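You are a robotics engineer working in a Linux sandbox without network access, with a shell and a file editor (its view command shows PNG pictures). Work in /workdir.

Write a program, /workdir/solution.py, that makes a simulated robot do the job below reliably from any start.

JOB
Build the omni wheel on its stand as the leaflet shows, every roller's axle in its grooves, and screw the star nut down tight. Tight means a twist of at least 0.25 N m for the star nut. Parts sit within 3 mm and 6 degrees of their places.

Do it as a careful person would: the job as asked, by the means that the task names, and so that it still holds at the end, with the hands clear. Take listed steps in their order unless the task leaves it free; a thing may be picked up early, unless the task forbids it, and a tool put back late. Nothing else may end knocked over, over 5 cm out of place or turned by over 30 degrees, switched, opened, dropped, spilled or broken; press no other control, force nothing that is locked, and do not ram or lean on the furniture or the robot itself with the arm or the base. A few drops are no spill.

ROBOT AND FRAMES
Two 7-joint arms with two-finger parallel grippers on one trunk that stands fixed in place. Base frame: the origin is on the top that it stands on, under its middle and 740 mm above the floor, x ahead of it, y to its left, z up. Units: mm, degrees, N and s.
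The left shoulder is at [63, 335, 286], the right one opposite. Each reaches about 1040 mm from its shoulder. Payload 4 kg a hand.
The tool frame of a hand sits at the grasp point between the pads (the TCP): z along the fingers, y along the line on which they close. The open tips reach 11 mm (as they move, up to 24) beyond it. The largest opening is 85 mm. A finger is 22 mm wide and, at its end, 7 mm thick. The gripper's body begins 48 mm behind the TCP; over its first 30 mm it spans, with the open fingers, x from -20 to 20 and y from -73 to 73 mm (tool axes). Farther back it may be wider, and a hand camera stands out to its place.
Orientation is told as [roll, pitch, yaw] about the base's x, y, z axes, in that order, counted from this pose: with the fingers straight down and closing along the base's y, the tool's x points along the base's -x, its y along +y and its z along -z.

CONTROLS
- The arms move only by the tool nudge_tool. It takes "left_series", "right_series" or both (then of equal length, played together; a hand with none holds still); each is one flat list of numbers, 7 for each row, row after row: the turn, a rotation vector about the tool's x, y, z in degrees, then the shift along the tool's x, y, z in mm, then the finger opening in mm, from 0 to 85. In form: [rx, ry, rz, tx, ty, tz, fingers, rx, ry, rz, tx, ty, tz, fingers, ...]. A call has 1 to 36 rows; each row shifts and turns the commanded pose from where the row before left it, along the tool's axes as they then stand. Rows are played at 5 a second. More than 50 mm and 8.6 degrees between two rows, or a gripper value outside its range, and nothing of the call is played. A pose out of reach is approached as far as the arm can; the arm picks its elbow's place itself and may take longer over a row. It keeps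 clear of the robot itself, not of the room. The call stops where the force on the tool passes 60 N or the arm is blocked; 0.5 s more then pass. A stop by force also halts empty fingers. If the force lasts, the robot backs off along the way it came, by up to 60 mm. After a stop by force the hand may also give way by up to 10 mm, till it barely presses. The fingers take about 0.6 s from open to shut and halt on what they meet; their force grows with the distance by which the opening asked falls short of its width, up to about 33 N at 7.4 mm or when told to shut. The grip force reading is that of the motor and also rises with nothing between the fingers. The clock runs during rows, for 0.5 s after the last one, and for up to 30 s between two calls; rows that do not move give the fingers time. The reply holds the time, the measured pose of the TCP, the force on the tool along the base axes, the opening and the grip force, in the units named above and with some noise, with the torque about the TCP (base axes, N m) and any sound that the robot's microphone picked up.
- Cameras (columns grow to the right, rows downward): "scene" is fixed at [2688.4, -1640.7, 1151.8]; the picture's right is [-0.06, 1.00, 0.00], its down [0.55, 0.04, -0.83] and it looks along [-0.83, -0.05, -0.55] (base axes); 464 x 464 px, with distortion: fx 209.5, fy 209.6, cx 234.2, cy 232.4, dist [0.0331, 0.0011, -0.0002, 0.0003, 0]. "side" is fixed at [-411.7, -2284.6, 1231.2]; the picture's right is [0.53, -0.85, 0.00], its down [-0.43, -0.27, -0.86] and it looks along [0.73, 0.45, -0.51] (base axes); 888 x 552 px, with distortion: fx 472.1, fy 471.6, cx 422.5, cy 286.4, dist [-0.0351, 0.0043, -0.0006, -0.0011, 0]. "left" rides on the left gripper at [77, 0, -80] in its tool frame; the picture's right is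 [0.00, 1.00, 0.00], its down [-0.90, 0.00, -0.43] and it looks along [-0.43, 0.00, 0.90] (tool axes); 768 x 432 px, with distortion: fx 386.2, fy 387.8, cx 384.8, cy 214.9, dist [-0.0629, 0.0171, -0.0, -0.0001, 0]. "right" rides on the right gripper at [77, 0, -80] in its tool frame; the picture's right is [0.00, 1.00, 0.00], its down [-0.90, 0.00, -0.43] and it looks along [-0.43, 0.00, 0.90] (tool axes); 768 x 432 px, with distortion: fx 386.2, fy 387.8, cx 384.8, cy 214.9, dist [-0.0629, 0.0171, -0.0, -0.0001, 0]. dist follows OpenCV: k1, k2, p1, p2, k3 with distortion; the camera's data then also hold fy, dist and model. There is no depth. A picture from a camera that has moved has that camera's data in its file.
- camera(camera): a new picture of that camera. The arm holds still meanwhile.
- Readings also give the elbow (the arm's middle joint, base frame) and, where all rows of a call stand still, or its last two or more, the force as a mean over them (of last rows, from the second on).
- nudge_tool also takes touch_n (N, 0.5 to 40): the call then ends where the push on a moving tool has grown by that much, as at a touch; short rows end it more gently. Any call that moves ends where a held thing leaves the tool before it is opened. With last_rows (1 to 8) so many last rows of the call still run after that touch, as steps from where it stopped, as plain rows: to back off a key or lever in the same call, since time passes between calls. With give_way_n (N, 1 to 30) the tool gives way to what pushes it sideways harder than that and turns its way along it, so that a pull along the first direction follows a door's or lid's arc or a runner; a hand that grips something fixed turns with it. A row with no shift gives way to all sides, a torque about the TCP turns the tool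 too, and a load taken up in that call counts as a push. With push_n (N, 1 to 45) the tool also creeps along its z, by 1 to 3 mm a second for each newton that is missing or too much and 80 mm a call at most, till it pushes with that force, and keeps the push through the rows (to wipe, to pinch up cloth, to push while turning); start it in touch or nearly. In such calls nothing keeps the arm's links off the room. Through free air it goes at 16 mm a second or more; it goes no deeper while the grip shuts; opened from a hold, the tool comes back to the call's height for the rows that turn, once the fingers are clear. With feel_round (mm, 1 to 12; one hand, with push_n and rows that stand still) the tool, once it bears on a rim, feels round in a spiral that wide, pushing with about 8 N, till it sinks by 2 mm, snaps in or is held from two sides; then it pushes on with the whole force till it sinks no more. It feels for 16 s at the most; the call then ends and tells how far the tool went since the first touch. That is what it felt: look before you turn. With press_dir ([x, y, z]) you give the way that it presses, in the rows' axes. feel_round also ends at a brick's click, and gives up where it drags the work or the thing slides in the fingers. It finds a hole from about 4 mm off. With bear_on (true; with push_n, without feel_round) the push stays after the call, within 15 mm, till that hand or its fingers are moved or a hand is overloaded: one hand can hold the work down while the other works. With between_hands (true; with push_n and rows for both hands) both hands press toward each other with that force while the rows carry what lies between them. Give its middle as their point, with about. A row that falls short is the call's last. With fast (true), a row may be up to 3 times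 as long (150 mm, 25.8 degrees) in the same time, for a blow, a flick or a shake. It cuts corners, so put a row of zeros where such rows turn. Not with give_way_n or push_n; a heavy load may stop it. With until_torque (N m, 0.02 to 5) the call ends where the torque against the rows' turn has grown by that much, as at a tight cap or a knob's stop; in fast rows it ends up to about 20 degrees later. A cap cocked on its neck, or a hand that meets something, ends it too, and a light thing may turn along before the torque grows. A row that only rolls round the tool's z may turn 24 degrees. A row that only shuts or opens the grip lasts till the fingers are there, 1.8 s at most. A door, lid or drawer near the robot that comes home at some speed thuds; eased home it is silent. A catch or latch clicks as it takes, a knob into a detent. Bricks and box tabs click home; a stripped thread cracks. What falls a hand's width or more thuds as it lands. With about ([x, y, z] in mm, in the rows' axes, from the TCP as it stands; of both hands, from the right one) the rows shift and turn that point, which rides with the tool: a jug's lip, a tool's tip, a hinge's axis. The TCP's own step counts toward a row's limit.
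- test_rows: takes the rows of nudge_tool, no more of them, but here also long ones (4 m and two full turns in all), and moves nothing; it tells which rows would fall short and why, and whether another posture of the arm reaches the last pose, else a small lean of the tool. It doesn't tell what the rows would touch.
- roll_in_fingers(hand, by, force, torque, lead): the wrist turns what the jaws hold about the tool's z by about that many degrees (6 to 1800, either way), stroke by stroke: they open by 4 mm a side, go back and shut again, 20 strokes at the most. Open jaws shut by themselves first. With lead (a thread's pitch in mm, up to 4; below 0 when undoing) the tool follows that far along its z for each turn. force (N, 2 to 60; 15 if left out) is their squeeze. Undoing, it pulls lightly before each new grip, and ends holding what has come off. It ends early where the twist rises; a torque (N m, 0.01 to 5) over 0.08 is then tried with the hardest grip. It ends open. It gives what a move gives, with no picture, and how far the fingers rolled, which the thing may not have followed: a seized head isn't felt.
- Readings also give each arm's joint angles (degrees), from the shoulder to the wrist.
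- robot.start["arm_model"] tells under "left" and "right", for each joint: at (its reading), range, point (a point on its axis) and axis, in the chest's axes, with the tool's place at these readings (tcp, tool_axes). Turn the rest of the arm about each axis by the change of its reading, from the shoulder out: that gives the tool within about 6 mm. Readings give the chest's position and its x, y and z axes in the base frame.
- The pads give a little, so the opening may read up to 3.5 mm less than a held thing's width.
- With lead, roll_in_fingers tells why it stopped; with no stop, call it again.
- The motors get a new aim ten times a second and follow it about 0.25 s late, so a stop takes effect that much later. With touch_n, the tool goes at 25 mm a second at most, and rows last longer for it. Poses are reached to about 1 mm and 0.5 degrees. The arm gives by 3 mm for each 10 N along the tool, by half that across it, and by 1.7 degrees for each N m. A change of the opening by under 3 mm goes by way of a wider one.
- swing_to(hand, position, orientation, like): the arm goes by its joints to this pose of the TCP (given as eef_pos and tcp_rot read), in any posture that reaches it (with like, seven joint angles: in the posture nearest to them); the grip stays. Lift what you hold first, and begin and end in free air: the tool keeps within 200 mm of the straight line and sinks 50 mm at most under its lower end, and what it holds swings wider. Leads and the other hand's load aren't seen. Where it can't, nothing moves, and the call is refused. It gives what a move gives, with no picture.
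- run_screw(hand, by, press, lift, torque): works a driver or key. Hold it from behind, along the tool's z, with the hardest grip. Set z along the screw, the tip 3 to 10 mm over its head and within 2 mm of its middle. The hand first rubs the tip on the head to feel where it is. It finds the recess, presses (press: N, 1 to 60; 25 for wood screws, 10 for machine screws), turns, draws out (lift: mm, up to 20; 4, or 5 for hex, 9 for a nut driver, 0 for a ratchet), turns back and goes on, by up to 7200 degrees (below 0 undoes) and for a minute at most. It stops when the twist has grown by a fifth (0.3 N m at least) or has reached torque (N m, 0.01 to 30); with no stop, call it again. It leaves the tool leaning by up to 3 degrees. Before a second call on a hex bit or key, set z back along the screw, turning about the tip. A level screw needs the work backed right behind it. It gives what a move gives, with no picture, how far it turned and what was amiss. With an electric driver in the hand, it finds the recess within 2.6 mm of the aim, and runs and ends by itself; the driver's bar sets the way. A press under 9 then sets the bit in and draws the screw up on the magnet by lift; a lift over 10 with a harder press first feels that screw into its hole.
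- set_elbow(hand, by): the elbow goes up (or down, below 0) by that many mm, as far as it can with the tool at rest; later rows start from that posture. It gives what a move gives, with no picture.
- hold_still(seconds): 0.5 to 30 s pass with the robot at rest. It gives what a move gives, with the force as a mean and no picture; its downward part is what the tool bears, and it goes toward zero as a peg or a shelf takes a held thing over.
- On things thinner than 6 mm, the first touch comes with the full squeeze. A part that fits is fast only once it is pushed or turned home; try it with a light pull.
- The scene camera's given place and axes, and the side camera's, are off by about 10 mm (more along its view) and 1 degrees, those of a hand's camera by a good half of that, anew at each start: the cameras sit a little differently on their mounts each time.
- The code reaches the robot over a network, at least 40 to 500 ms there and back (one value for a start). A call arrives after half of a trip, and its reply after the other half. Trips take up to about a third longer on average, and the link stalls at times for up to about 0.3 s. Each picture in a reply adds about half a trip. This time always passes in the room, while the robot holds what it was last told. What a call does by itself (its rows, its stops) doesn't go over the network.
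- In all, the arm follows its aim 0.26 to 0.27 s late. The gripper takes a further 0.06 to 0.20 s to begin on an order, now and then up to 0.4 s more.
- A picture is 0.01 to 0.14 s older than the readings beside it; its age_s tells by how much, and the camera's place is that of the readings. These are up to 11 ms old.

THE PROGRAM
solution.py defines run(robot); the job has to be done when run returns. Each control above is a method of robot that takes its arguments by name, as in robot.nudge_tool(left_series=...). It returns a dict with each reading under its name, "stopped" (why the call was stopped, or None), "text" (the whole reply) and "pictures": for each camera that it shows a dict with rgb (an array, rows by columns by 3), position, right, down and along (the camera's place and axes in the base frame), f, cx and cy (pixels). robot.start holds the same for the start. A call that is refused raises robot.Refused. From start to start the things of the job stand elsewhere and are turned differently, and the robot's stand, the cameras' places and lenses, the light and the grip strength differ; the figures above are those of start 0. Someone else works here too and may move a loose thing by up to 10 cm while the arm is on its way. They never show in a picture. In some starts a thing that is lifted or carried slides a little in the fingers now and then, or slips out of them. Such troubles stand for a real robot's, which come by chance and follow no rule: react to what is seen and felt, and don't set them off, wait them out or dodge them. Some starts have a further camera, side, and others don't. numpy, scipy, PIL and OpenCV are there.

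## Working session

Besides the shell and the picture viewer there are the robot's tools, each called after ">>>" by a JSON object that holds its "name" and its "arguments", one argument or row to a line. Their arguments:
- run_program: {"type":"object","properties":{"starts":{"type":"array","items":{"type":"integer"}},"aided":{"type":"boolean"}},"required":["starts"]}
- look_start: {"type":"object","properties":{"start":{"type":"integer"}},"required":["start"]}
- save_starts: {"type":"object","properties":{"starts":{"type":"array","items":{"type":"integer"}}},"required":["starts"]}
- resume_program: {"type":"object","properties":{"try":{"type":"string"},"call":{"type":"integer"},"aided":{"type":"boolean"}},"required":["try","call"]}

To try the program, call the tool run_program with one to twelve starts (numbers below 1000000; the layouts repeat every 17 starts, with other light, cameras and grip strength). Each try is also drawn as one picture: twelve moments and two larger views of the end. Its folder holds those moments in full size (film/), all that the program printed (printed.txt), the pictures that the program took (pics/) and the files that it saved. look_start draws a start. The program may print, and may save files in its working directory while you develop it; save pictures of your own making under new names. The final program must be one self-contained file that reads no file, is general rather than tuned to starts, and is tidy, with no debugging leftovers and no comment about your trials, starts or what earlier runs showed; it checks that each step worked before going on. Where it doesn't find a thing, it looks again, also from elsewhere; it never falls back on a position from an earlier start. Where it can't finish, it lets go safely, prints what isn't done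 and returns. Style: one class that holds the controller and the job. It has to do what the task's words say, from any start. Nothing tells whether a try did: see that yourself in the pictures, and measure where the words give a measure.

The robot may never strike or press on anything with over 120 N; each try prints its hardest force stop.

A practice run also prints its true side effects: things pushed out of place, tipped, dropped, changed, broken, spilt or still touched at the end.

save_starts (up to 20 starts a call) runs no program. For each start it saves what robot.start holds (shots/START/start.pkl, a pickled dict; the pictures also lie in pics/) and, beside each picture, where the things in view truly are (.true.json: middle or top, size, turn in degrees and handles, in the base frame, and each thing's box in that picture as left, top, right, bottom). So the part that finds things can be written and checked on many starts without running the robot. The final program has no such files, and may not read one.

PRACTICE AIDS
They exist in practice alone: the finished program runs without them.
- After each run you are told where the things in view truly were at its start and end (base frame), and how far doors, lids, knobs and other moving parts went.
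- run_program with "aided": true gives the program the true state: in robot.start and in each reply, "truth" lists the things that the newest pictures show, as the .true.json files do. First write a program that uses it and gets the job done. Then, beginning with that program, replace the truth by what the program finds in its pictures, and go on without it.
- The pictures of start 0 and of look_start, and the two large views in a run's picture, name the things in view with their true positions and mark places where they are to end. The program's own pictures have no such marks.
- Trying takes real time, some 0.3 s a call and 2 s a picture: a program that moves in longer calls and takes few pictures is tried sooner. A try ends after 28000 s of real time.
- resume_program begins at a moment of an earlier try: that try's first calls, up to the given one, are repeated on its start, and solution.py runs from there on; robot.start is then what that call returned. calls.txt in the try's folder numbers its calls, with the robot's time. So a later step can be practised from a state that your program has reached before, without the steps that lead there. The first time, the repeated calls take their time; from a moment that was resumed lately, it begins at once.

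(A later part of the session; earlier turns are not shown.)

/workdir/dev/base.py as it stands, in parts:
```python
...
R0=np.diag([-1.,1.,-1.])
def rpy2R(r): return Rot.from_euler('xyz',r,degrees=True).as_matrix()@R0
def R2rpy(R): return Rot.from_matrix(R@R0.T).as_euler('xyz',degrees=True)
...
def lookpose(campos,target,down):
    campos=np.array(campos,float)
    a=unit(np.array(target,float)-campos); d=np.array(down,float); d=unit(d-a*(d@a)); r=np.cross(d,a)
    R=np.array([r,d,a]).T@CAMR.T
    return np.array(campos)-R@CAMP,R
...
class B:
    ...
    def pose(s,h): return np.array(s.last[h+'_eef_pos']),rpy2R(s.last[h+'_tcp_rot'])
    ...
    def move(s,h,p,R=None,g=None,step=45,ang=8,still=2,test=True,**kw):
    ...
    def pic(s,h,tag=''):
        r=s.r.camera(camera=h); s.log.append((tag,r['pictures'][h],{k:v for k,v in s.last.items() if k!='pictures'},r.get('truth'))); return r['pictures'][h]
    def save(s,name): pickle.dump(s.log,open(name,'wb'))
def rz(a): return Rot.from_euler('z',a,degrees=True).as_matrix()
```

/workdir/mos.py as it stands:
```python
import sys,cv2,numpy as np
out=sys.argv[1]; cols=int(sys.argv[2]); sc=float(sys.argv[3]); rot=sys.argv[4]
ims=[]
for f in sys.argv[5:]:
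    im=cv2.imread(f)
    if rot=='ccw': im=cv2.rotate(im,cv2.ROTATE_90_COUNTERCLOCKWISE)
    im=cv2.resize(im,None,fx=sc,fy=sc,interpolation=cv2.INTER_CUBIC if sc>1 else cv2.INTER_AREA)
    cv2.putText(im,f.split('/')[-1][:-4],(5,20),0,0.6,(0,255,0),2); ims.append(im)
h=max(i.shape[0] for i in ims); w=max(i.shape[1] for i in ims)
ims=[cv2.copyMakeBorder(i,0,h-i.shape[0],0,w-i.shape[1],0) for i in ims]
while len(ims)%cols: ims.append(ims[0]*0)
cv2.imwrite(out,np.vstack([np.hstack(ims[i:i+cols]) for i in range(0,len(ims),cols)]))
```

View /workdir/view/a.png

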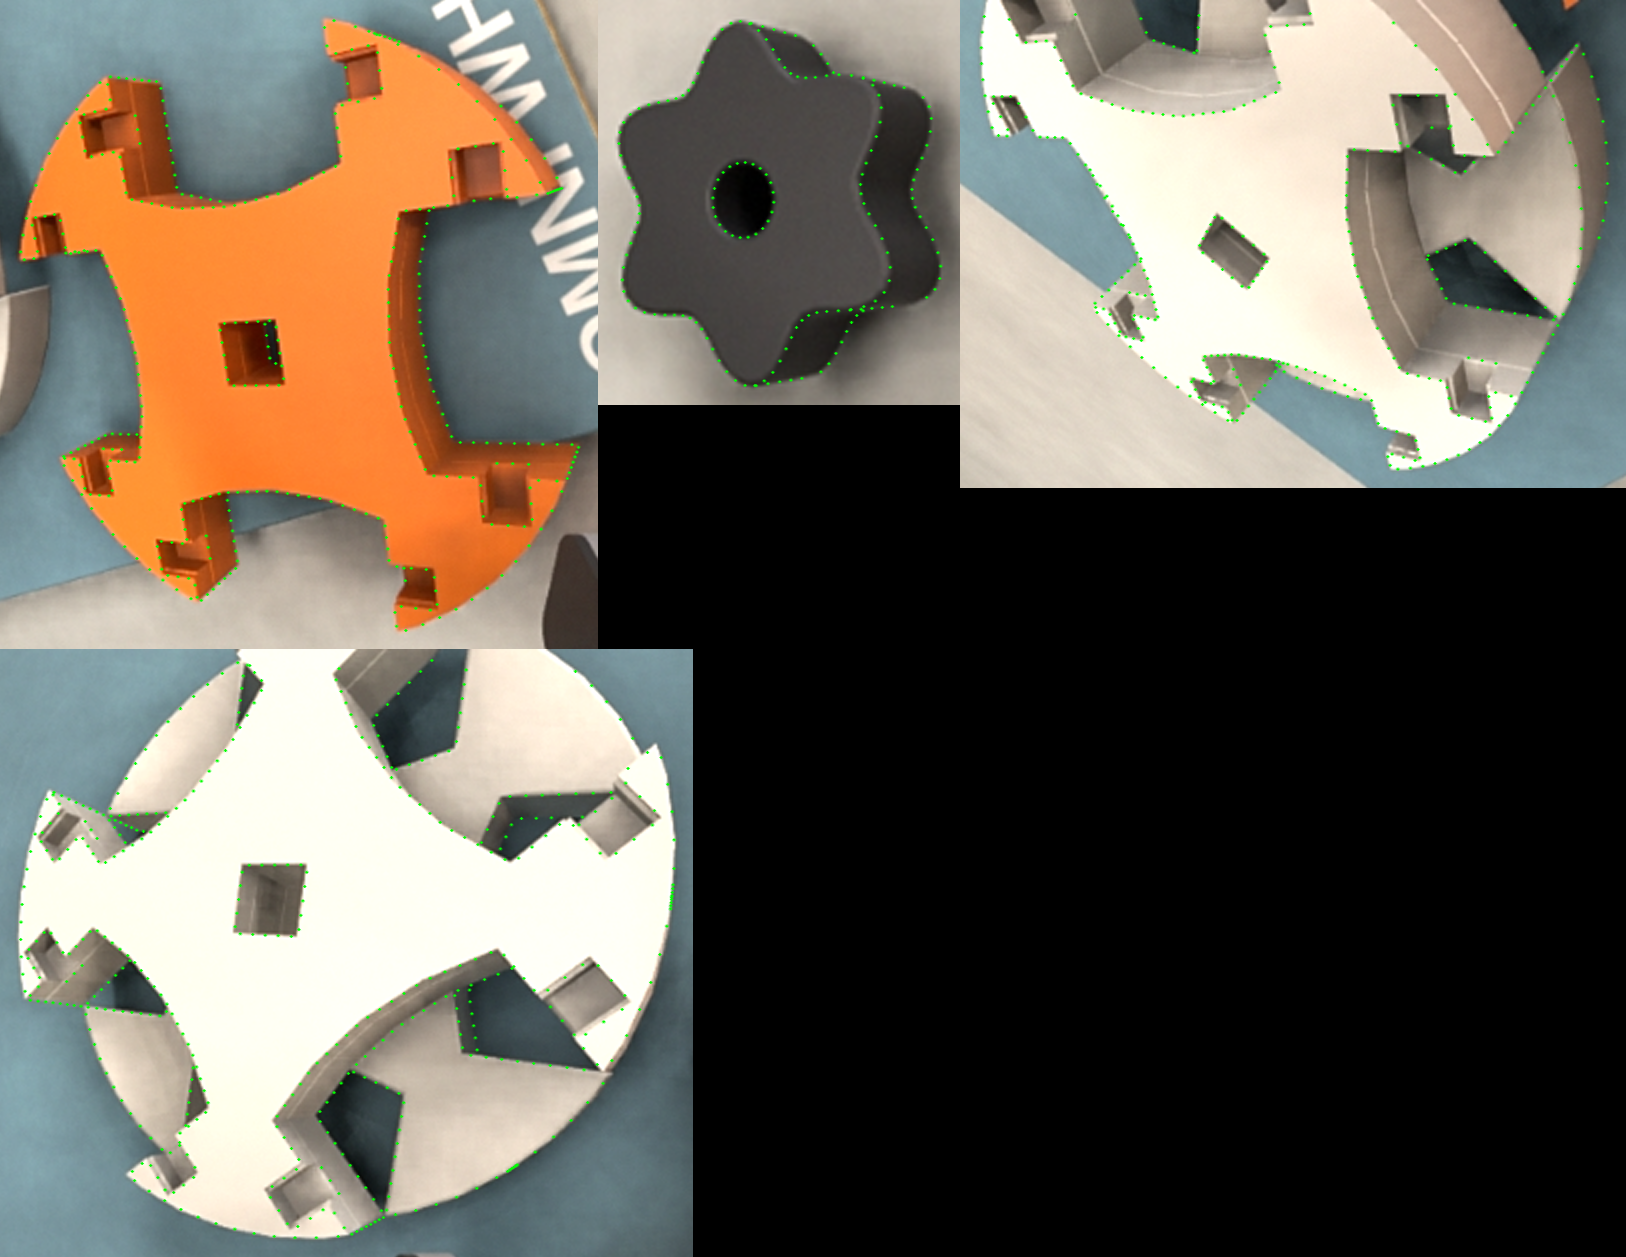

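```bash
cd /workdir; cat dev/base.py > solution.py; cat >> solution.py <<'E'
def run(robot):
    b=B(robot); H='right'
    def ser(rows): return [float(x) for r in rows for x in r]
    def servo(p,R,n=5,still=2):
        for k in range(n):
            pm,Rm=b.pose(H); d=Rm.T@(np.array(p)-pm); rv=Rot.from_matrix(Rm.T@R).as_rotvec(degrees=True)
            b.last=robot.nudge_tool(right_series=ser([[*rv,*d,b.g[H]]]+[[0]*6+[b.g[H]]]*still))
            pm,Rm=b.pose(H); print('   servo',(pm-p).round(2),Rot.from_matrix(Rm@R.T).as_rotvec(degrees=True).round(2),b.last['t'])
        b.cmd[H]=(np.array(p,float),R)
    b.move('left',[543,-6,420],test=False); b.move('left',[480,150,440],test=False)
    b.move(H,[480,-350,330],rz(90)@R0,test=False)
    p,R=lookpose([470,40,470],[520,-200,340],[1,0,0]); b.move('left',p,R)
    for yaw,g in ((90,85),(180,62),(135,32),(270,62)):
        b.move(H,[520,-200,280],rz(yaw)@R0,g=g,still=5,test=False); b.pic('left','other')
    b.move('left',[480,300,440],R0,test=False)
    b.move(H,[510,-138,220],rz(180)@R0,g=60,test=False); servo([509.5,-137.7,200],rz(180)@R0)
    servo([510,-137.7,200],rz(180)@R0,3); servo([509.5,-137.2,200],rz(180)@R0,3)
    r=b.move(H,[509.5,-137.7,60],step=5,test=False,touch_n=4); print(r['text']); b.pic(H,'palm')
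    b.move(H,[509.5,-137.7,230],test=False)
    Rr=rz(89)@R0
    b.move(H,[304,-188,200],Rr,g=76,test=False); b.move(H,[304,-188,80],test=False); servo([304,-188,80],Rr,2); b.pic(H,'pre')
    b.move(H,[304,-188,41],step=10,test=False); servo([304,-188,41],Rr,2); b.pic(H,'pre')
    for g in (66,60,56):
        r=b.move(H,[304,-188,41],g=g,still=4,test=False); print(r['right_gripper_force'],r['right_moment']); b.pic(H,'grip')
    r=b.move(H,[304,-188,60],step=5,test=False); b.pic(H,'lift')
    r=b.move(H,[304,-188,200],test=False); b.pic(H,'lift')
    r=b.move(H,[420,-280,200],rz(180)@R0,test=False); b.pic(H,'lift')
    r=b.move(H,[420,-280,200],g=0,still=4,test=False); print(r['right_gripper_force']); b.pic(H,'lift')
    r=b.move(H,[420,-280,50],test=False)
    r=b.move(H,[420,-280,10],step=3,test=False,touch_n=3); print(r['text'])
    r=b.move(H,b.cmd[H][0],g=75,still=4,test=False); b.move(H,[420,-280,150],test=False); b.pic(H,'put')
    b.move(H,[400,-340,150],g=62,test=False); b.move(H,[400,-340,40],test=False)
    for g in (85,62,40,0):
        b.move(H,[400,-340,32],g=g,still=4,test=False); r=b.move(H,[400,-340,0],step=2,test=False,touch_n=3)
    b.move(H,[400,-340,150],test=False)
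    b.save('explore.pkl')
E
```

```text
(no output)
```

>>> {"name": "run_program", "arguments": {
  "starts": [0]
}}

```text
start 0: the program ran to its end; ended at 104 s after 68 calls; force stops 0; side effects: none; picture: runs/005_start0/film.png
truly, at the start (base frame, mm): wheel stand middle [510.0, -138.0, 69.0], turned 0.0 degrees; rubber roller middle [204.0, -125.0, 29.0], turned -1.0 degrees; rubber roller middle [202.0, -185.0, 29.0], turned -1.0 degrees; rubber roller middle [201.0, -245.0, 29.0], turned -1.0 degrees; rubber roller middle [199.0, -305.0, 29.0], turned -1.0 degrees; rubber roller middle [306.0, -128.0, 29.0], turned -1.0 degrees; rubber roller middle [304.0, -188.0, 29.0], turned -1.0 degrees; rubber roller middle [303.0, -248.0, 29.0], turned -1.0 degrees; rubber roller middle [301.0, -308.0, 29.0], turned -1.0 degrees; wheel plate middle [667.0, -272.0, 19.0], turned -21.0 degrees; wheel plate middle [703.0, -122.0, 28.0], turned -8.0 degrees; wheel plate middle [888.0, -227.0, 22.0], turned -23.0 degrees; star nut middle [516.0, -298.0, 10.0], turned 107.0 degrees; omni wheel leaflet middle [452.0, 105.0, 133.0], turned 9.0 degrees; omni wheel parts board middle [776.0, -200.0, 5.0], turned -2.0 degrees
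truly, at the end (base frame, mm): wheel stand middle [510.0, -138.0, 69.0], turned 0.0 degrees; rubber roller middle [204.0, -126.0, 29.0], turned -1.0 degrees; rubber roller middle [202.0, -186.0, 29.0], turned -1.0 degrees; rubber roller middle [201.0, -246.0, 29.0], turned -1.0 degrees; rubber roller middle [199.0, -306.0, 29.0], turned -1.0 degrees; rubber roller middle [306.0, -128.0, 29.0], turned -1.0 degrees; rubber roller middle [423.0, -270.0, 16.0], turned 78.0 degrees; rubber roller middle [303.0, -248.0, 29.0], turned -1.0 degrees; rubber roller middle [301.0, -308.0, 29.0], turned -1.0 degrees; wheel plate middle [667.0, -272.0, 19.0], turned -21.0 degrees; wheel plate middle [703.0, -122.0, 28.0], turned -8.0 degrees; wheel plate middle [888.0, -227.0, 22.0], turned -23.0 degrees; star nut middle [516.0, -298.0, 10.0], turned 107.0 degrees; omni wheel parts board middle [253.0, -216.0, 16.0], turned -1.0 degrees; omni wheel leaflet middle [452.0, 105.0, 133.0], turned 9.0 degrees; omni wheel parts board middle [776.0, -200.0, 5.0], turned -2.0 degrees
truly, parts that move: brown mailer left lid wing turns from 90 (shut) to 0 (open) degrees: 0 at the start, 0 to 0 on the way, 0 at the end
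a turn about the tool's z of: [250.0, -240.0]"]
right t 95.7 to [ 400. -340.    0.] [-2.000e-01  1.000e-01  1.797e+02] err [-0.7  0.4 18.4] [-0.1  0.1 -0. ] F [0.1, 0.5, 0.4] w 62.4 q [-0.1, 35.6, 2.6, 127.0, -5.4, 17.5, 7.0] stopped in row 9 (right hand): the force on the tool changed by as much as was asked; the commanded pose now lies on the row's line, as far along as the tool got ["right joints allow a turn about the tool's z of: [250.0, -240.0]", "stopped in row 9 (right hand): the force on the tool changed by as much as was asked; the commanded pose now lies on the row's line, as far along as the tool got"]
right t 97.3 to [ 400. -340.   32.] [-1.000e-01  0.000e+00  1.797e+02] err [ 0.9 -0.9  0.8] [0. 0. 0.] F [-0.2, 0.0, 1.2] w 40.4 q [0.0, 33.3, 3.0, 126.4, -5.1, 20.4, 6.9] None ["right joints allow a turn about the tool's z of: [250.0, -240.0]"]
right t 99.3 to [ 400. -340.    0.] [-1.000e-01  0.000e+00  1.797e+02] err [ 0.3 -0.8 22.4] [0. 0. 0.] F [0.8, -0.7, 0.4] w 40.4 q [-0.2, 35.0, 2.7, 126.7, -5.2, 18.4, 7.0] stopped in row 7 (right hand): the force on the tool changed by as much as was asked; the commanded pose now lies on the row's line, as far along as the tool got ["right joints allow a turn about the tool's z of: [250.0, -240.0]", "stopped in row 7 (right hand): the force on the tool changed by as much as was asked; the commanded pose now lies on the row's line, as far along as the tool got"]
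right t 100.8 to [ 400. -340.   32.] [-1.000e-01  0.000e+00  1.797e+02] err [0.2 0.5 0.8] [0. 0. 0.] F [0.4, -0.4, -0.1] w 0.3 q [0.3, 33.3, 3.0, 126.5, -5.1, 20.3, 6.7] None ["right joints allow a turn about the tool's z of: [250.0, -240.0]"]
right t 102.7 to [ 400. -340.    0.] [-1.000e-01  0.000e+00  1.797e+02] err [-0.7  1.7 23.7] [0. 0. 0.] F [-0.2, 0.6, 1.1] w 0.3 q [0.3, 34.7, 2.7, 126.8, -5.3, 18.6, 6.7] stopped in row 6 (right hand): the force on the tool changed by as much as was asked; the commanded pose now lies on the row's line, as far along as the tool got ["right joints allow a turn about the tool's z of: [250.0, -240.0]", "stopped in row 6 (right hand): the force on the tool changed by as much as was asked; the commanded pose now lies on the row's line, as far along as the tool got"]
right t 104.2 to [ 400. -340.  150.] [-1.000e-01  0.000e+00  1.797e+02] err [ 1.6  0.3 -2.3] [-0.  -0.1 -0. ] F [0.3, 0.8, 0.2] w 0.3 q [2.2, 17.5, 5.1, 119.6, -2.4, 43.0, 4.2] None ["right joints allow a turn about the tool's z of: [260.0, -250.0]"]
```

```bash
cd /workdir; sed -e "s/\[\"right joints allow.*//; s/ q \[[^]]*\]//" runs/005_start0/printed.txt | grep -v "^TEST" | grep -v -E "^(left_|chest|right_(el|joint|tcp|grip)|t:)" | cut -c1-170 | sed -n 10,72p; P=runs/005_start0/pics; L=$(ls $P/*left.png | tail -4); R=$(ls $P/*right.png | tail -n +2); echo $R;  python3 mos.py view/a.png 2 1 no $L; python3 mos.py view/b.png 3 0.75 no $(echo $R | cut -d' ' -f1,3,4,6,7,8,9,10,11)
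```

```text
right t 30.2 to [ 510. -138.  220.] [  0.   0. 180.] err [-0.2 -0.7 -0.2] [ 0.2  0.3 -0. ] F [0.2, 0.0, -0.7] w 60.0 None 
   servo [-1.1  2.  -1.1] [-0.3 -0.3 -0. ] 31.4
   servo [ 0.6 -0.6  0.7] [ 0.2  0.2 -0.1] 32.5
   servo [ 0.9 -0.2 -0.4] [-0.3  0.1  0.4] 33.7
   servo [-0.6 -0.5  0.6] [ 0.2  0.1 -0.1] 34.9
   servo [-0.6 -0.7  0. ] [ 0.3 -0.4 -0.1] 36.0
   servo [0.  0.8 0.1] [-0.3  0.1 -0.1] 37.2
   servo [0.1 0.  0.9] [ 0.2  0.2 -0. ] 38.4
   servo [ 1.  -0.9  0. ] [-0.3 -0.4 -0. ] 39.5
   servo [ 0.4  1.6 -0.1] [ 0.2  0.2 -0. ] 40.7
   servo [-0.4  0.4  0. ] [ 0.2  0.2 -0. ] 42.1
   servo [-0.1 -0.4 -0.4] [-0.3  0.1  0. ] 43.2
right t 48.8 to [ 509.5 -137.7   60. ] [  0.   0. 180.] err [ 0.6 -2.1 29.9] [-0.3  0.1  0. ] F [-0.8, 0.7, 0.9] w 60.0 stopped in row 25 (right hand): the force on the t
right_eef_pos: [510.1, -139.8, 89.9]
right_wrist_force: [-0.8, 0.7, 0.9]
right_moment: [0.04, -0.04, 0.01]
right joints allow a turn about the tool's z of: [200.0, -250.0]
stopped in row 25 (right hand): the force on the tool changed by as much as was asked; the commanded pose now lies on the row's line, as far along as the tool got
right t 50.6 to [ 509.5 -137.7  230. ] [ 3.0e-01 -1.0e-01  1.8e+02] err [ 0.   0.6 -2.1] [ 0.2 -0.3  0. ] F [0.7, -0.4, -0.4] w 60.0 None 
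right t 54.0 to [ 304. -188.  200.] [ 0.  0. 89.] err [ 0.1  1.5 -2.9] [-0.1 -0.4  0.1] F [0.8, -0.8, 0.7] w 76.3 None 
right t 55.6 to [ 304. -188.   80.] [-0.4  0.1 89.1] err [-0.3  0.2 -2.8] [0. 0. 0.] F [0.0, -0.3, 0.0] w 76.3 None 
   servo [0.1 0.1 1.4] [0.3 0.1 0.1] 56.8
   servo [ 0.2 -0.9  0.3] [-0.2  0.1  0.1] 57.9
right t 59.8 to [ 304. -188.   41.] [ 0.  0. 89.] err [-0.1 -1.6  0. ] [-0.2  0.1  0.1] F [0.9, 1.0, -0.1] w 76.3 None 
   servo [-0.3  0.5 -0.1] [-0.2  0.1  0.1] 60.9
   servo [0.  0.3 1.2] [ 0.1 -0.2 -0.1] 62.1
right t 64.0 to [ 304. -188.   41.] [ 0.  0. 89.] err [0.  0.2 1.1] [ 0.1 -0.2 -0.1] F [0.1, 0.0, 1.0] w 65.9 None 
0.1 [-0.02, -0.02, -0.04]
right t 65.8 to [ 304. -188.   41.] [ 0.  0. 89.] err [0.  0.2 1.2] [ 0.1 -0.3 -0.1] F [0.6, -0.8, 0.1] w 61.9 None 
5.2 [-0.01, -0.04, 0.02]
right t 67.6 to [ 304. -188.   41.] [ 0.  0. 89.] err [0.1 0.2 1.3] [ 0.1 -0.3 -0.1] F [0.3, -0.5, 0.4] w 61.9 None 
21.0 [0.01, -0.02, 0.03]
right t 69.5 to [ 304. -188.   60.] [ 0.  0. 89.] err [-0.6 -0.9  2. ] [ 0.1 -0.3 -0.1] F [1.0, -0.3, -0.4] w 61.9 None 
right t 71.3 to [ 304. -188.  200.] [ 0.  0. 89.] err [-1.2  0.9  6.3] [ 0.1 -0.3 -0.1] F [-0.1, -0.3, -0.8] w 61.9 None 
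right t 74.8 to [ 420. -280.  200.] [  0.   0. 180.] err [ 0.3 -2.  -5. ] [ 0.2 -0.1 -0.3] F [0.5, 0.1, -0.7] w 61.9 None 
right t 76.4 to [ 420. -280.  200.] [-2.000e-01  1.000e-01  1.797e+02] err [-0.2  0.1  0.1] [0. 0. 0.] F [-0.9, -0.1, -0.7] w 61.9 None 
32.6
right t 78.3 to [ 420. -280.   50.] [-2.000e-01  1.000e-01  1.797e+02] err [-1.1  0.8  0.6] [ 0.1 -0.   0. ] F [-0.3, -0.3, 0.6] w 61.9 None 
right t 80.7 to [ 420. -280.   10.] [-2.000e-01  1.000e-01  1.797e+02] err [ 0.1 -0.3 20.1] [0. 0. 0.] F [0.0, -0.4, 0.6] w 61.9 stopped in row 9 (right hand): the force 
right_eef_pos: [420.1, -280.3, 30.1]
right_wrist_force: [0.0, -0.4, 0.6]
right_moment: [0.01, -0.02, 0.03]
right joints allow a turn about the tool's z of: [230.0, -250.0]
stopped in row 9 (right hand): the force on the tool changed by as much as was asked; the commanded pose now lies on the row's line, as far along as the tool got
right t 82.6 to [ 420.1 -280.3   30.1] [-2.000e-01  1.000e-01  1.797e+02] err [0. 0. 0.] [0. 0. 0.] F [-0.6, 0.3, 0.7] w 75.6 None 
right t 84.2 to [ 420. -280.  150.] [-2.000e-01  1.000e-01  1.797e+02] err [ 2.4 -1.7 -0.1] [ 0.1 -0.   0. ] F [-0.1, -1.0, -0.2] w 76.0 None 
right t 85.6 to [ 400. -340.  150.] [-2.000e-01  1.000e-01  1.797e+02] err [ 3.2 -0.5 -0.4] [ 0.1 -0.   0. ] F [0.0, 0.7, 0.2] w 61.9 None 
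right t 87.2 to [ 400. -340.   40.] [-3.000e-01  1.000e-01  1.797e+02] err [-0.9 -0.6  0.8] [0. 0. 0.] F [0.3, -0.5, -0.6] w 61.9 None 
right t 88.8 to [ 400. -340.   32.] [-3.000e-01  1.000e-01  1.797e+02] err [-0.5  0.4  1.3] [0. 0. 0.] F [-1.1, 0.1, -0.5] w 85.4 None 
right t 91.9 to [ 400. -340.    0.] [-3.000e-01  1.000e-01  1.797e+02] err [-3.3 -0.4 11. ] [-0.1  0.  -0. ] F [0.6, -0.6, 1.2] w 85.4 stopped in row 13 (right hand): the
right t 93.5 to [ 400. -340.   32.] [-2.000e-01  1.000e-01  1.797e+02] err [-1.3  0.2  1.2] [0. 0. 0.] F [-0.5, 0.4, 0.9] w 62.4 None 
right t 95.7 to [ 400. -340.    0.] [-2.000e-01  1.000e-01  1.797e+02] err [-0.7  0.4 18.4] [-0.1  0.1 -0. ] F [0.1, 0.5, 0.4] w 62.4 stopped in row 9 (right hand): the f
right t 97.3 to [ 400. -340.   32.] [-1.000e-01  0.000e+00  1.797e+02] err [ 0.9 -0.9  0.8] [0. 0. 0.] F [-0.2, 0.0, 1.2] w 40.4 None 
right t 99.3 to [ 400. -340.    0.] [-1.000e-01  0.000e+00  1.797e+02] err [ 0.3 -0.8 22.4] [0. 0. 0.] F [0.8, -0.7, 0.4] w 40.4 stopped in row 7 (right hand): the force 
right t 100.8 to [ 400. -340.   32.] [-1.000e-01  0.000e+00  1.797e+02] err [0.2 0.5 0.8] [0. 0. 0.] F [0.4, -0.4, -0.1] w 0.3 None 
right t 102.7 to [ 400. -340.    0.] [-1.000e-01  0.000e+00  1.797e+02] err [-0.7  1.7 23.7] [0. 0. 0.] F [-0.2, 0.6, 1.1] w 0.3 stopped in row 6 (right hand): the force 
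right t 104.2 to [ 400. -340.  150.] [-1.000e-01  0.000e+00  1.797e+02] err [ 1.6  0.3 -2.3] [-0.  -0.1 -0. ] F [0.3, 0.8, 0.2] w 0.3 None 
runs/005_start0/pics/036_right.png runs/005_start0/pics/043_right.png runs/005_start0/pics/048_right.png runs/005_start0/pics/050_right.png runs/005_start0/pics/053_right.png runs/005_start0/pics/055_right.png runs/005_start0/pics/057_right.png runs/005_start0/pics/060_right.png runs/005_start0/pics/062_right.png runs/005_start0/pics/065_right.png runs/005_start0/pics/071_right.png
```

View /workdir/view/a.png

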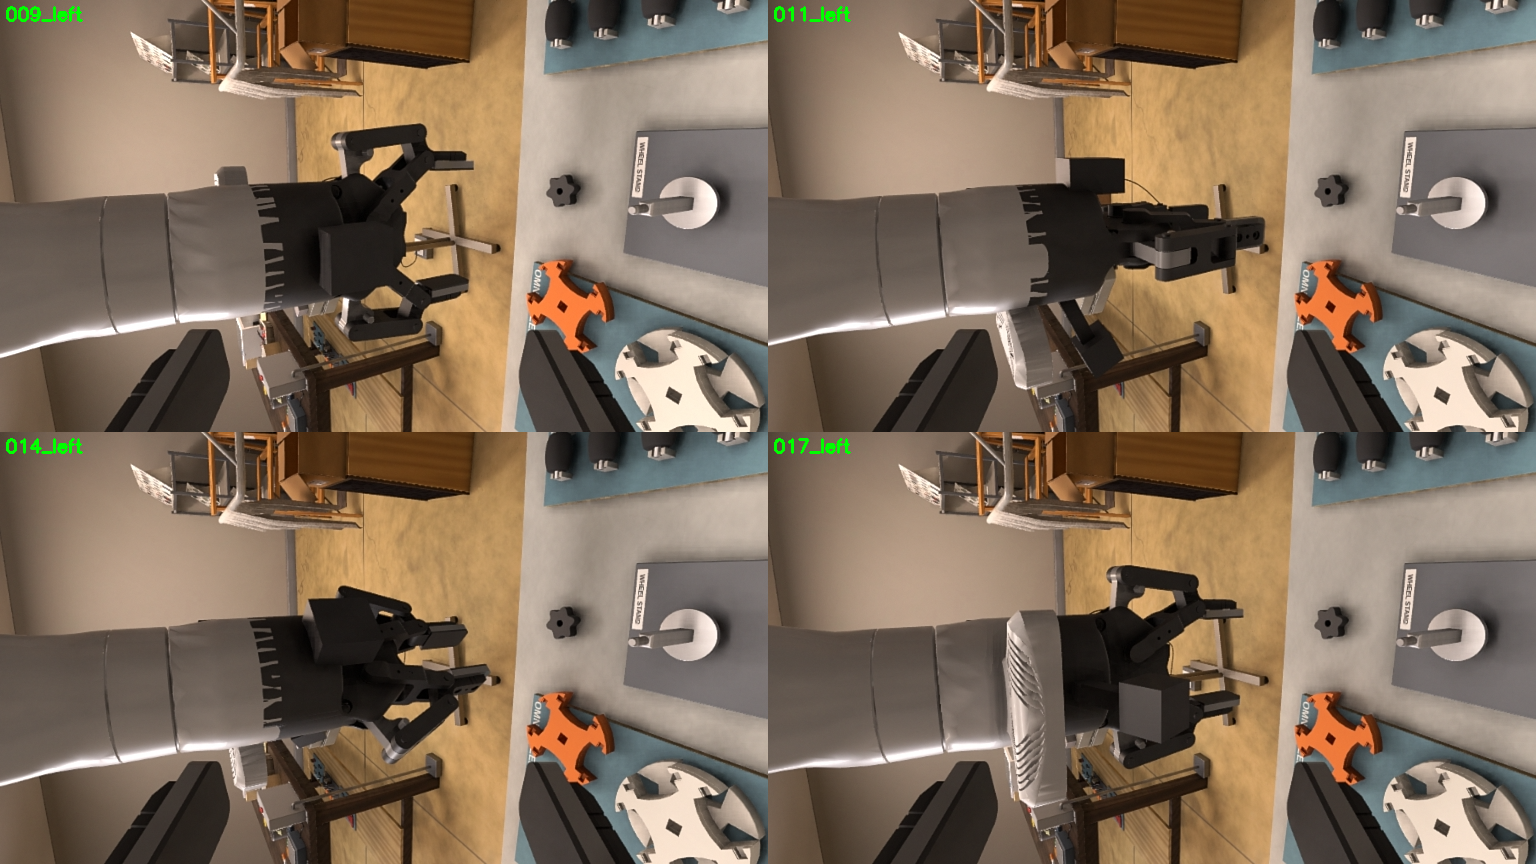

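View /workdir/view/b.png

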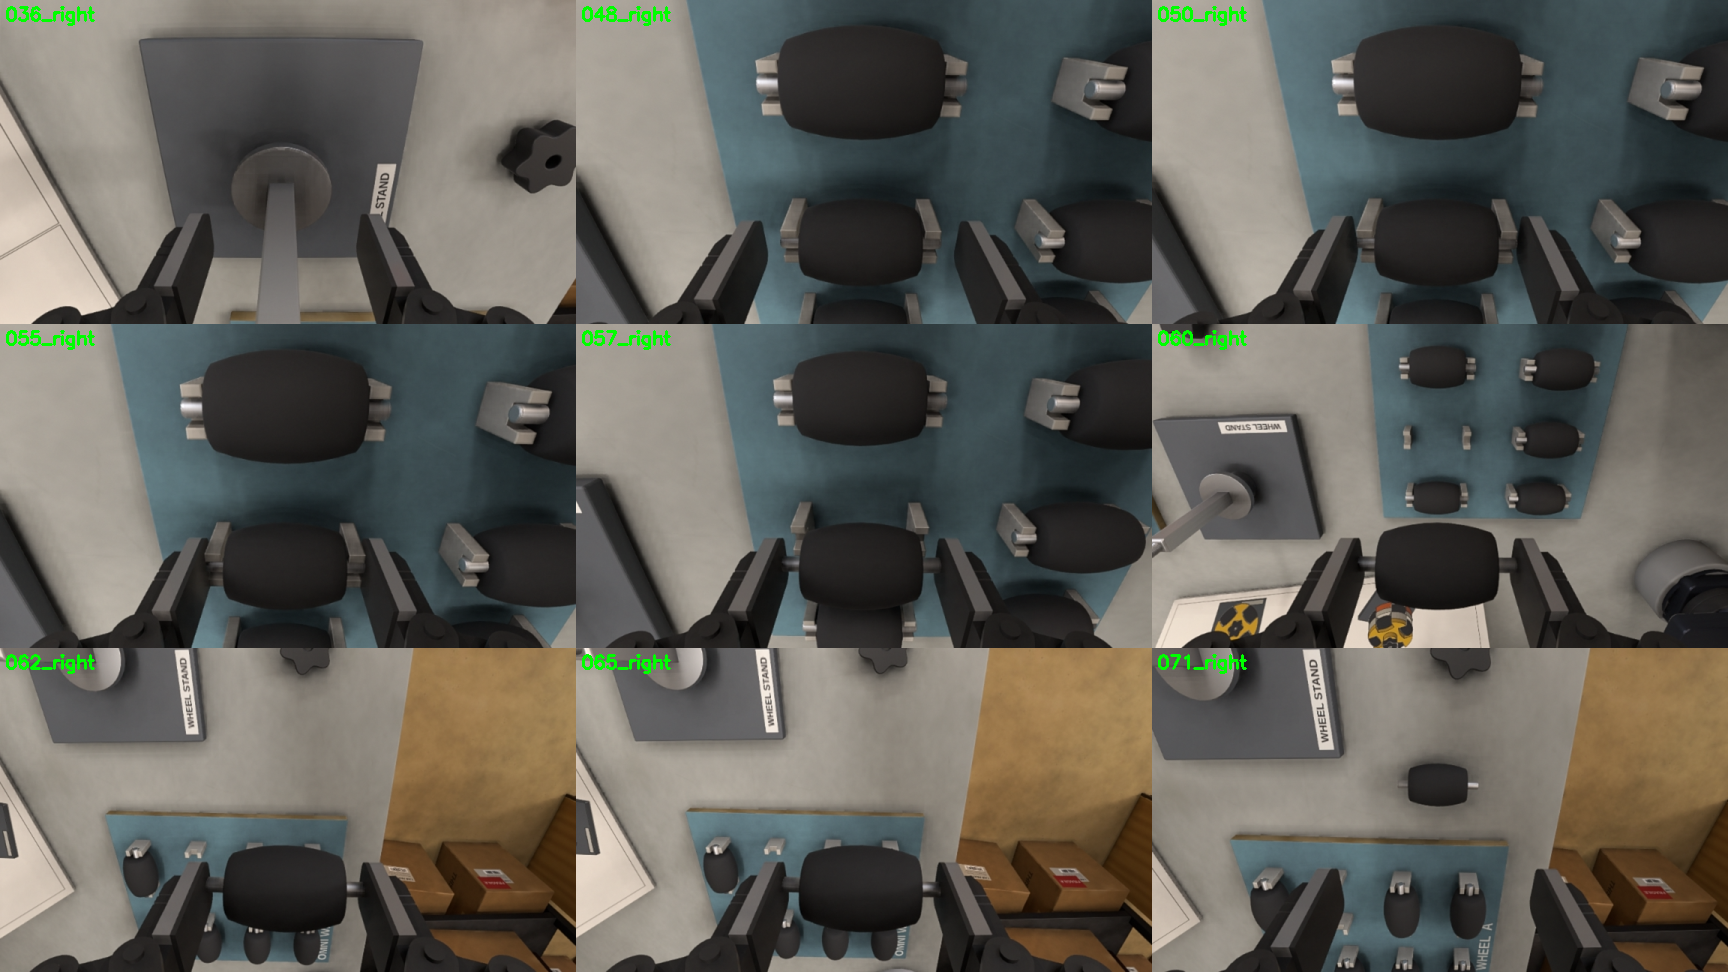

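```bash
cd /workdir; cat dev/base.py > solution.py; cat >> solution.py <<'E'
def run(robot):
    b=B(robot); H='right'
    def ser(rows): return [float(x) for r in rows for x in r]
    b.move('left',[543,-6,420],test=False); b.move('left',[480,300,440],test=False)
    b.move(H,[480,-350,330],rz(90)@R0,test=False)
    b.move(H,[510,-138,220],rz(180)@R0,g=60,test=False,still=5)
    st={}
    def go(d,rv=(0,0,0),n=1,still=2,**kw):
        p0,Ra=b.pose(H); d=np.array(d,float); rv=np.array(rv,float)
        b.last=robot.nudge_tool(right_series=ser([[*(Ra.T@rv/n),*(Ra.T@d/n),60]]*n+[[0]*6+[60]]*still),**kw)
        p,R=b.pose(H); st['e']=st.get('e',0)+p-p0-d; dr=Rot.from_matrix(R@Ra.T).as_rotvec(degrees=True); st['r']=st.get('r',0)+dr-rv
        print('cmd',d,rv,'n',n,'moved',(p-p0).round(1),dr.round(1),'cum err',st['e'].round(1),st['r'].round(1),kw or '')
    go([0,0,0]); go([0,0,0])
    for s in (.1,.1,.1,.2,.2,.2,-.2,-.2,-.2,.5,.5,.5,-.5,-.5,-.5,1,1,1,-1,-1,-1,3,3,-3,-3): go([s,0,0])
    for s in (.3,.3,-.3,-.3): go([0,s,0])
    for s in (-.3,-.3,-2,-2,-2,-5,-5): go([0,0,s])
    for s in (-5,-5,-5): go([0,0,s],n=5)
    for s in (-5,-5,-5): go([0,0,s],n=5,touch_n=5)
    for s in (.1,.1,.3,.3,-.3,-.3,1,1,-1,-1): go([0,0,0],[s,0,0])
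    for s in (.3,.3,-.3,-.3): go([0,0,0],[0,0,s])
    for s in (.2,.2,-.2,-.2): go([s,0,0],touch_n=5)
    for s in (.2,.2,-.2,-.2): go([s,0,0],give_way_n=5)
E
```

```text
(no output)
```

>>> {"name": "run_program", "arguments": {
  "starts": [0],
  "aided": true
}}

```text
start 0: the program ran to its end; ended at 94 s after 70 calls; force stops 0; side effects: none; picture: runs/006_start0/film.png
truly, at the start (base frame, mm): wheel stand middle [510.0, -138.0, 69.0], turned 0.0 degrees; rubber roller middle [204.0, -125.0, 29.0], turned -1.0 degrees; rubber roller middle [202.0, -185.0, 29.0], turned -1.0 degrees; rubber roller middle [201.0, -245.0, 29.0], turned -1.0 degrees; rubber roller middle [199.0, -305.0, 29.0], turned -1.0 degrees; rubber roller middle [306.0, -128.0, 29.0], turned -1.0 degrees; rubber roller middle [304.0, -188.0, 29.0], turned -1.0 degrees; rubber roller middle [303.0, -248.0, 29.0], turned -1.0 degrees; rubber roller middle [301.0, -308.0, 29.0], turned -1.0 degrees; wheel plate middle [667.0, -272.0, 19.0], turned -21.0 degrees; wheel plate middle [703.0, -122.0, 28.0], turned -8.0 degrees; wheel plate middle [888.0, -227.0, 22.0], turned -23.0 degrees; star nut middle [516.0, -298.0, 10.0], turned 107.0 degrees; omni wheel leaflet middle [452.0, 105.0, 133.0], turned 9.0 degrees; omni wheel parts board middle [776.0, -200.0, 5.0], turned -2.0 degrees
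truly, at the end (base frame, mm): wheel stand middle [510.0, -138.0, 69.0], turned 0.0 degrees; rubber roller middle [204.0, -125.0, 29.0], turned -1.0 degrees; rubber roller middle [202.0, -185.0, 29.0], turned -1.0 degrees; rubber roller middle [201.0, -245.0, 29.0], turned -1.0 degrees; rubber roller middle [199.0, -305.0, 29.0], turned -1.0 degrees; rubber roller middle [306.0, -128.0, 29.0], turned -1.0 degrees; rubber roller middle [304.0, -188.0, 29.0], turned -1.0 degrees; rubber roller middle [303.0, -248.0, 29.0], turned -1.0 degrees; rubber roller middle [301.0, -308.0, 29.0], turned -1.0 degrees; wheel plate middle [667.0, -272.0, 19.0], turned -21.0 degrees; wheel plate middle [703.0, -122.0, 28.0], turned -8.0 degrees; wheel plate middle [888.0, -227.0, 22.0], turned -23.0 degrees; star nut middle [516.0, -298.0, 10.0], turned 107.0 degrees; omni wheel leaflet middle [452.0, 105.0, 133.0], turned 9.0 degrees; omni wheel parts board middle [253.0, -216.0, 16.0], turned -1.0 degrees; omni wheel parts board middle [776.0, -200.0, 5.0], turned -2.0 degrees
um err [1.  0.6 1.3] [-0.1  0.   0. ] 
cmd [0. 0. 0.] [0.1 0.  0. ] n 1 moved [ 0.  -0.2  0.1] [ 0.5 -0.  -0. ] cum err [1.  0.4 1.4] [ 0.3 -0.  -0. ] 
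cmd [0. 0. 0.] [0.3 0.  0. ] n 1 moved [-1.1  0.   0. ] [0. 0. 0.] cum err [-0.1  0.4  1.4] [-0. -0. -0.] 
cmd [0. 0. 0.] [0.3 0.  0. ] n 1 moved [ 0.1 -1.2  1. ] [ 0.5 -0.  -0. ] cum err [-0.  -0.8  2.4] [ 0.2 -0.  -0. ] 
cmd [0. 0. 0.] [-0.3  0.   0. ] n 1 moved [0. 0. 0.] [0. 0. 0.] cum err [-0.  -0.8  2.4] [ 0.5 -0.  -0. ] 
cmd [0. 0. 0.] [-0.3  0.   0. ] n 1 moved [ 0.   0.4 -1.3] [-0.6  0.   0. ] cum err [-0.  -0.4  1.1] [ 0.2 -0.  -0. ] 
cmd [0. 0. 0.] [1. 0. 0.] n 1 moved [-0.1  0.6  0.3] [ 1.1 -0.  -0. ] cum err [-0.1  0.2  1.4] [ 0.3 -0.  -0. ] 
cmd [0. 0. 0.] [1. 0. 0.] n 1 moved [ 0.  -0.3  0. ] [ 1.   0.1 -0. ] cum err [-0.1 -0.1  1.4] [ 0.3  0.1 -0. ] 
cmd [0. 0. 0.] [-1.  0.  0.] n 1 moved [ 0.   0.3 -0.1] [-1.  -0.1  0. ] cum err [-0.1  0.2  1.3] [ 0.3 -0.  -0. ] 
cmd [0. 0. 0.] [-1.  0.  0.] n 1 moved [ 1.1 -0.5 -0.1] [-1.1  0.   0. ] cum err [ 1.  -0.3  1.2] [ 0.2 -0.  -0. ] 
cmd [0. 0. 0.] [0.  0.  0.3] n 1 moved [-0.1  0.  -0.1] [0.  0.  0.5] cum err [ 0.9 -0.3  1.1] [ 0.2 -0.   0.2] 
cmd [0. 0. 0.] [0.  0.  0.3] n 1 moved [-1.1  0.3  0.1] [0. 0. 0.] cum err [-0.2  0.   1.2] [ 0.2 -0.  -0.1] 
cmd [0. 0. 0.] [ 0.   0.  -0.3] n 1 moved [ 0.1  0.  -0.2] [0. 0. 0.] cum err [-0.1  0.   1. ] [ 0.2 -0.   0.2] 
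cmd [0. 0. 0.] [ 0.   0.  -0.3] n 1 moved [ 0.  -0.2  1.2] [-0.  -0.  -0.5] cum err [-0.1 -0.2  2.2] [ 0.2 -0.  -0. ] 
cmd [0.2 0.  0. ] [0. 0. 0.] n 1 moved [ 1.   0.1 -1.2] [0. 0. 0.] cum err [ 0.7 -0.1  1. ] [ 0.2 -0.  -0. ] {'touch_n': 5}
cmd [0.2 0.  0. ] [0. 0. 0.] n 1 moved [0. 0. 0.] [0. 0. 0.] cum err [ 0.5 -0.1  1. ] [ 0.2 -0.  -0. ] {'touch_n': 5}
cmd [-0.2  0.   0. ] [0. 0. 0.] n 1 moved [0. 0. 0.] [0. 0. 0.] cum err [ 0.7 -0.1  1. ] [ 0.2 -0.  -0. ] {'touch_n': 5}
cmd [-0.2  0.   0. ] [0. 0. 0.] n 1 moved [0. 0. 0.] [0. 0. 0.] cum err [ 0.9 -0.1  1. ] [ 0.2 -0.  -0. ] {'touch_n': 5}
cmd [0.2 0.  0. ] [0. 0. 0.] n 1 moved [0. 0. 0.] [0. 0. 0.] cum err [ 0.7 -0.1  1. ] [ 0.2 -0.  -0. ] {'give_way_n': 5}
cmd [0.2 0.  0. ] [0. 0. 0.] n 1 moved [1.1 0.  0.1] [0. 0. 0.] cum err [ 1.6 -0.1  1.1] [ 0.2 -0.  -0. ] {'give_way_n': 5}
cmd [-0.2  0.   0. ] [0. 0. 0.] n 1 moved [0.  0.  0.1] [0. 0. 0.] cum err [ 1.8 -0.1  1.2] [ 0.2 -0.  -0. ] {'give_way_n': 5}
cmd [-0.2  0.   0. ] [0. 0. 0.] n 1 moved [-1.2 -0.1 -0.2] [0. 0. 0.] cum err [ 0.8 -0.2  1. ] [ 0.2 -0.  -0. ] {'give_way_n': 5}
```

```bash
cd /workdir; grep ^cmd $(ls -d runs/* | tail -1)/printed.txt | head -42 | tr -s ' '
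```

```text
cmd [0. 0. 0.] [0. 0. 0.] n 1 moved [ 0. -0.1 0. ] [0. 0. 0.] cum err [ 0. -0.1 0. ] [0. 0. 0.] 
cmd [0. 0. 0.] [0. 0. 0.] n 1 moved [0. 0. 0.] [0. 0. 0.] cum err [ 0. -0.1 0. ] [0. 0. 0.] 
cmd [0.1 0. 0. ] [0. 0. 0.] n 1 moved [ 0.1 -1.2 0.1] [0. 0. 0.] cum err [-0. -1.3 0.1] [0. 0. 0.] 
cmd [0.1 0. 0. ] [0. 0. 0.] n 1 moved [-0.1 0.1 -0.1] [0. 0. 0.] cum err [-0.2 -1.2 0. ] [0. 0. 0.] 
cmd [0.1 0. 0. ] [0. 0. 0.] n 1 moved [0.8 0.1 0.9] [0. 0. 0.] cum err [ 0.5 -1.1 0.9] [0. 0. 0.] 
cmd [0.2 0. 0. ] [0. 0. 0.] n 1 moved [0.1 1.2 0.2] [0. 0. 0.] cum err [0.4 0.1 1.1] [0. 0. 0.] 
cmd [0.2 0. 0. ] [0. 0. 0.] n 1 moved [ 0.1 0.9 -0.3] [0. 0. 0.] cum err [0.3 1. 0.8] [0. 0. 0.] 
cmd [0.2 0. 0. ] [0. 0. 0.] n 1 moved [0. 0. 0.1] [0. 0. 0.] cum err [0.1 1. 0.9] [0. 0. 0.] 
cmd [-0.2 0. 0. ] [0. 0. 0.] n 1 moved [0. 0. 0.] [0. 0. 0.] cum err [0.3 1. 0.9] [0. 0. 0.] 
cmd [-0.2 0. 0. ] [0. 0. 0.] n 1 moved [-1.1 -1. 0.1] [0. 0. 0.] cum err [-0.6 0. 1. ] [0. 0. 0.] 
cmd [-0.2 0. 0. ] [0. 0. 0.] n 1 moved [ 0. 0. -0.1] [0. 0. 0.] cum err [-0.4 0. 0.9] [0. 0. 0.] 
cmd [0.5 0. 0. ] [0. 0. 0.] n 1 moved [0. 0.1 0. ] [0. 0. 0.] cum err [-0.9 0.1 0.9] [0. 0. 0.] 
cmd [0.5 0. 0. ] [0. 0. 0.] n 1 moved [ 1. -0.1 0.8] [0. 0. 0.] cum err [-0.4 0. 1.7] [0. 0. 0.] 
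cmd [0.5 0. 0. ] [0. 0. 0.] n 1 moved [0.9 0. 0. ] [0. 0. 0.] cum err [-0. 0. 1.7] [0. 0. 0.] 
cmd [-0.5 0. 0. ] [0. 0. 0.] n 1 moved [ 0.1 1. -0.1] [0. 0. 0.] cum err [0.6 1. 1.6] [0. 0. 0.] 
cmd [-0.5 0. 0. ] [0. 0. 0.] n 1 moved [-0.9 0. -0.1] [0. 0. 0.] cum err [0.2 1. 1.5] [0. 0. 0.] 
cmd [-0.5 0. 0. ] [0. 0. 0.] n 1 moved [ 0. 0. -0.1] [0. 0. 0.] cum err [0.7 1. 1.4] [0. 0. 0.] 
cmd [1. 0. 0.] [0. 0. 0.] n 1 moved [0.7 0. 0.1] [0. 0. 0.] cum err [0.4 1. 1.5] [0. 0. 0.] 
cmd [1. 0. 0.] [0. 0. 0.] n 1 moved [ 1. 0.2 -0.1] [0. 0. 0.] cum err [0.4 1.2 1.4] [0. 0. 0.] 
cmd [1. 0. 0.] [0. 0. 0.] n 1 moved [ 1.3 -1.3 0.9] [0. 0. 0.] cum err [ 0.7 -0.1 2.3] [0. 0. 0.] 
cmd [-1. 0. 0.] [0. 0. 0.] n 1 moved [-1.1 0.1 -1.2] [0. 0. 0.] cum err [0.6 0. 1.1] [0. 0. 0.] 
cmd [-1. 0. 0.] [0. 0. 0.] n 1 moved [-1.1 0. 0.3] [0. 0. 0.] cum err [0.5 0. 1.4] [0. 0. 0.] 
cmd [-1. 0. 0.] [0. 0. 0.] n 1 moved [-1.1 -0.1 0.2] [0. 0. 0.] cum err [ 0.4 -0.1 1.6] [0. 0. 0.] 
cmd [3. 0. 0.] [0. 0. 0.] n 1 moved [ 3.1 0.1 -0.3] [0. 0. 0.] cum err [0.5 0. 1.3] [0. 0. 0.] 
cmd [3. 0. 0.] [0. 0. 0.] n 1 moved [ 2.7 0.3 -0.8] [0. 0. 0.] cum err [0.2 0.3 0.5] [0. 0. 0.] 
cmd [-3. 0. 0.] [0. 0. 0.] n 1 moved [-2.6 -0.4 0.9] [0. 0. 0.] cum err [ 0.6 -0.1 1.4] [0. 0. 0.] 
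cmd [-3. 0. 0.] [0. 0. 0.] n 1 moved [-2.1 1. 0.1] [0. 0. 0.] cum err [1.5 0.9 1.5] [0. 0. 0.] 
cmd [0. 0.3 0. ] [0. 0. 0.] n 1 moved [ 0. 0. -0.1] [0. 0. 0.] cum err [1.5 0.6 1.4] [0. 0. 0.] 
cmd [0. 0.3 0. ] [0. 0. 0.] n 1 moved [-1. 0.9 1. ] [0. 0. 0.] cum err [0.5 1.2 2.4] [0. 0. 0.] 
cmd [ 0. -0.3 0. ] [0. 0. 0.] n 1 moved [ 0.2 -1. -0.3] [0. 0. 0.] cum err [0.7 0.5 2.1] [0. 0. 0.] 
cmd [ 0. -0.3 0. ] [0. 0. 0.] n 1 moved [ 0. 0. -0.1] [0. 0. 0.] cum err [0.7 0.8 2. ] [0. 0. 0.] 
cmd [ 0. 0. -0.3] [0. 0. 0.] n 1 moved [-0.3 -1. -0.8] [0. 0. 0.] cum err [ 0.4 -0.2 1.5] [0. 0. 0.] 
cmd [ 0. 0. -0.3] [0. 0. 0.] n 1 moved [ 0.2 0.9 -0.2] [0. 0. 0.] cum err [0.6 0.7 1.6] [0. 0. 0.] 
cmd [ 0. 0. -2.] [0. 0. 0.] n 1 moved [-0.1 0. -2.1] [0. 0. 0.] cum err [0.5 0.7 1.5] [0. 0. 0.] 
cmd [ 0. 0. -2.] [0. 0. 0.] n 1 moved [ 0.1 0.2 -2. ] [0. 0. 0.] cum err [0.6 0.9 1.5] [0. 0. 0.] 
cmd [ 0. 0. -2.] [0. 0. 0.] n 1 moved [-0.5 -0.4 -2.2] [0. 0. 0.] cum err [0.1 0.5 1.3] [0. 0. 0.] 
cmd [ 0. 0. -5.] [0. 0. 0.] n 1 moved [ 0.4 -0.8 -4.6] [0. 0. 0.] cum err [ 0.5 -0.3 1.7] [0. 0. 0.] 
cmd [ 0. 0. -5.] [0. 0. 0.] n 1 moved [ 0.1 0.3 -5.4] [0. 0. 0.] cum err [0.6 0. 1.3] [0. 0. 0.] 
cmd [ 0. 0. -5.] [0. 0. 0.] n 5 moved [ 0.2 0.1 -4.7] [0. 0. 0.] cum err [0.8 0.1 1.6] [0. 0. 0.] 
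cmd [ 0. 0. -5.] [0. 0. 0.] n 5 moved [ 0.2 0. -6.2] [0. 0. 0.] cum err [1. 0.1 0.4] [0. 0. 0.] 
cmd [ 0. 0. -5.] [0. 0. 0.] n 5 moved [-0.1 0.2 -4.8] [0. 0. 0.] cum err [0.9 0.3 0.6] [0. 0. 0.] 
cmd [ 0. 0. -5.] [0. 0. 0.] n 5 moved [-0.4 0.2 -4.7] [0. 0. 0.] cum err [0.5 0.5 0.9] [0. 0. 0.] {'touch_n': 5}
```

```bash
cd /workdir; cat dev/base.py > solution.py; cat >> solution.py <<'E'
def run(robot):
    b=B(robot); H='right'
    def ser(rows): return [float(x) for r in rows for x in r]
    b.move('left',[543,-6,420],test=False); b.move('left',[480,300,440],test=False)
    b.move(H,[480,-350,330],rz(90)@R0,test=False)
    C=[np.array([510.,-138,220]),rpy2R([0,20,230])]
    b.move(H,C[0],C[1],g=60,test=False,still=5)
    def go(d,rv=(0,0,0),n=1,still=2,**kw):
        Ra=C[1]; d=np.array(d,float); rv=np.array(rv,float)
        b.last=robot.nudge_tool(right_series=ser([[*(Ra.T@rv/n),*(Ra.T@d/n),60]]*n+[[0]*6+[60]]*still),**kw)
        C[0]=C[0]+d; C[1]=Rot.from_rotvec(rv,degrees=True).as_matrix()@Ra
        p,R=b.pose(H)
        print('cmd',C[0].round(2),R2rpy(C[1]).round(2),'got',p,b.last['right_tcp_rot'],*kw)
    go([0,0,0])
    for k in range(9): go([.25,0,0],touch_n=5)
    for k in range(9): go([-.25,0.25,0],touch_n=5)
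    for k in range(6): go([0,0,-3],n=3,touch_n=5)
    for k in range(8): go([0,0,0],[0,0,.125],touch_n=5)
    for k in range(8): go([0,0,0],[.125,0,0],touch_n=5)
    for k in range(8): go([.25,0,0])
    for k in range(6): go([.25,0,0],n=4)
E
```

```text
(no output)
```

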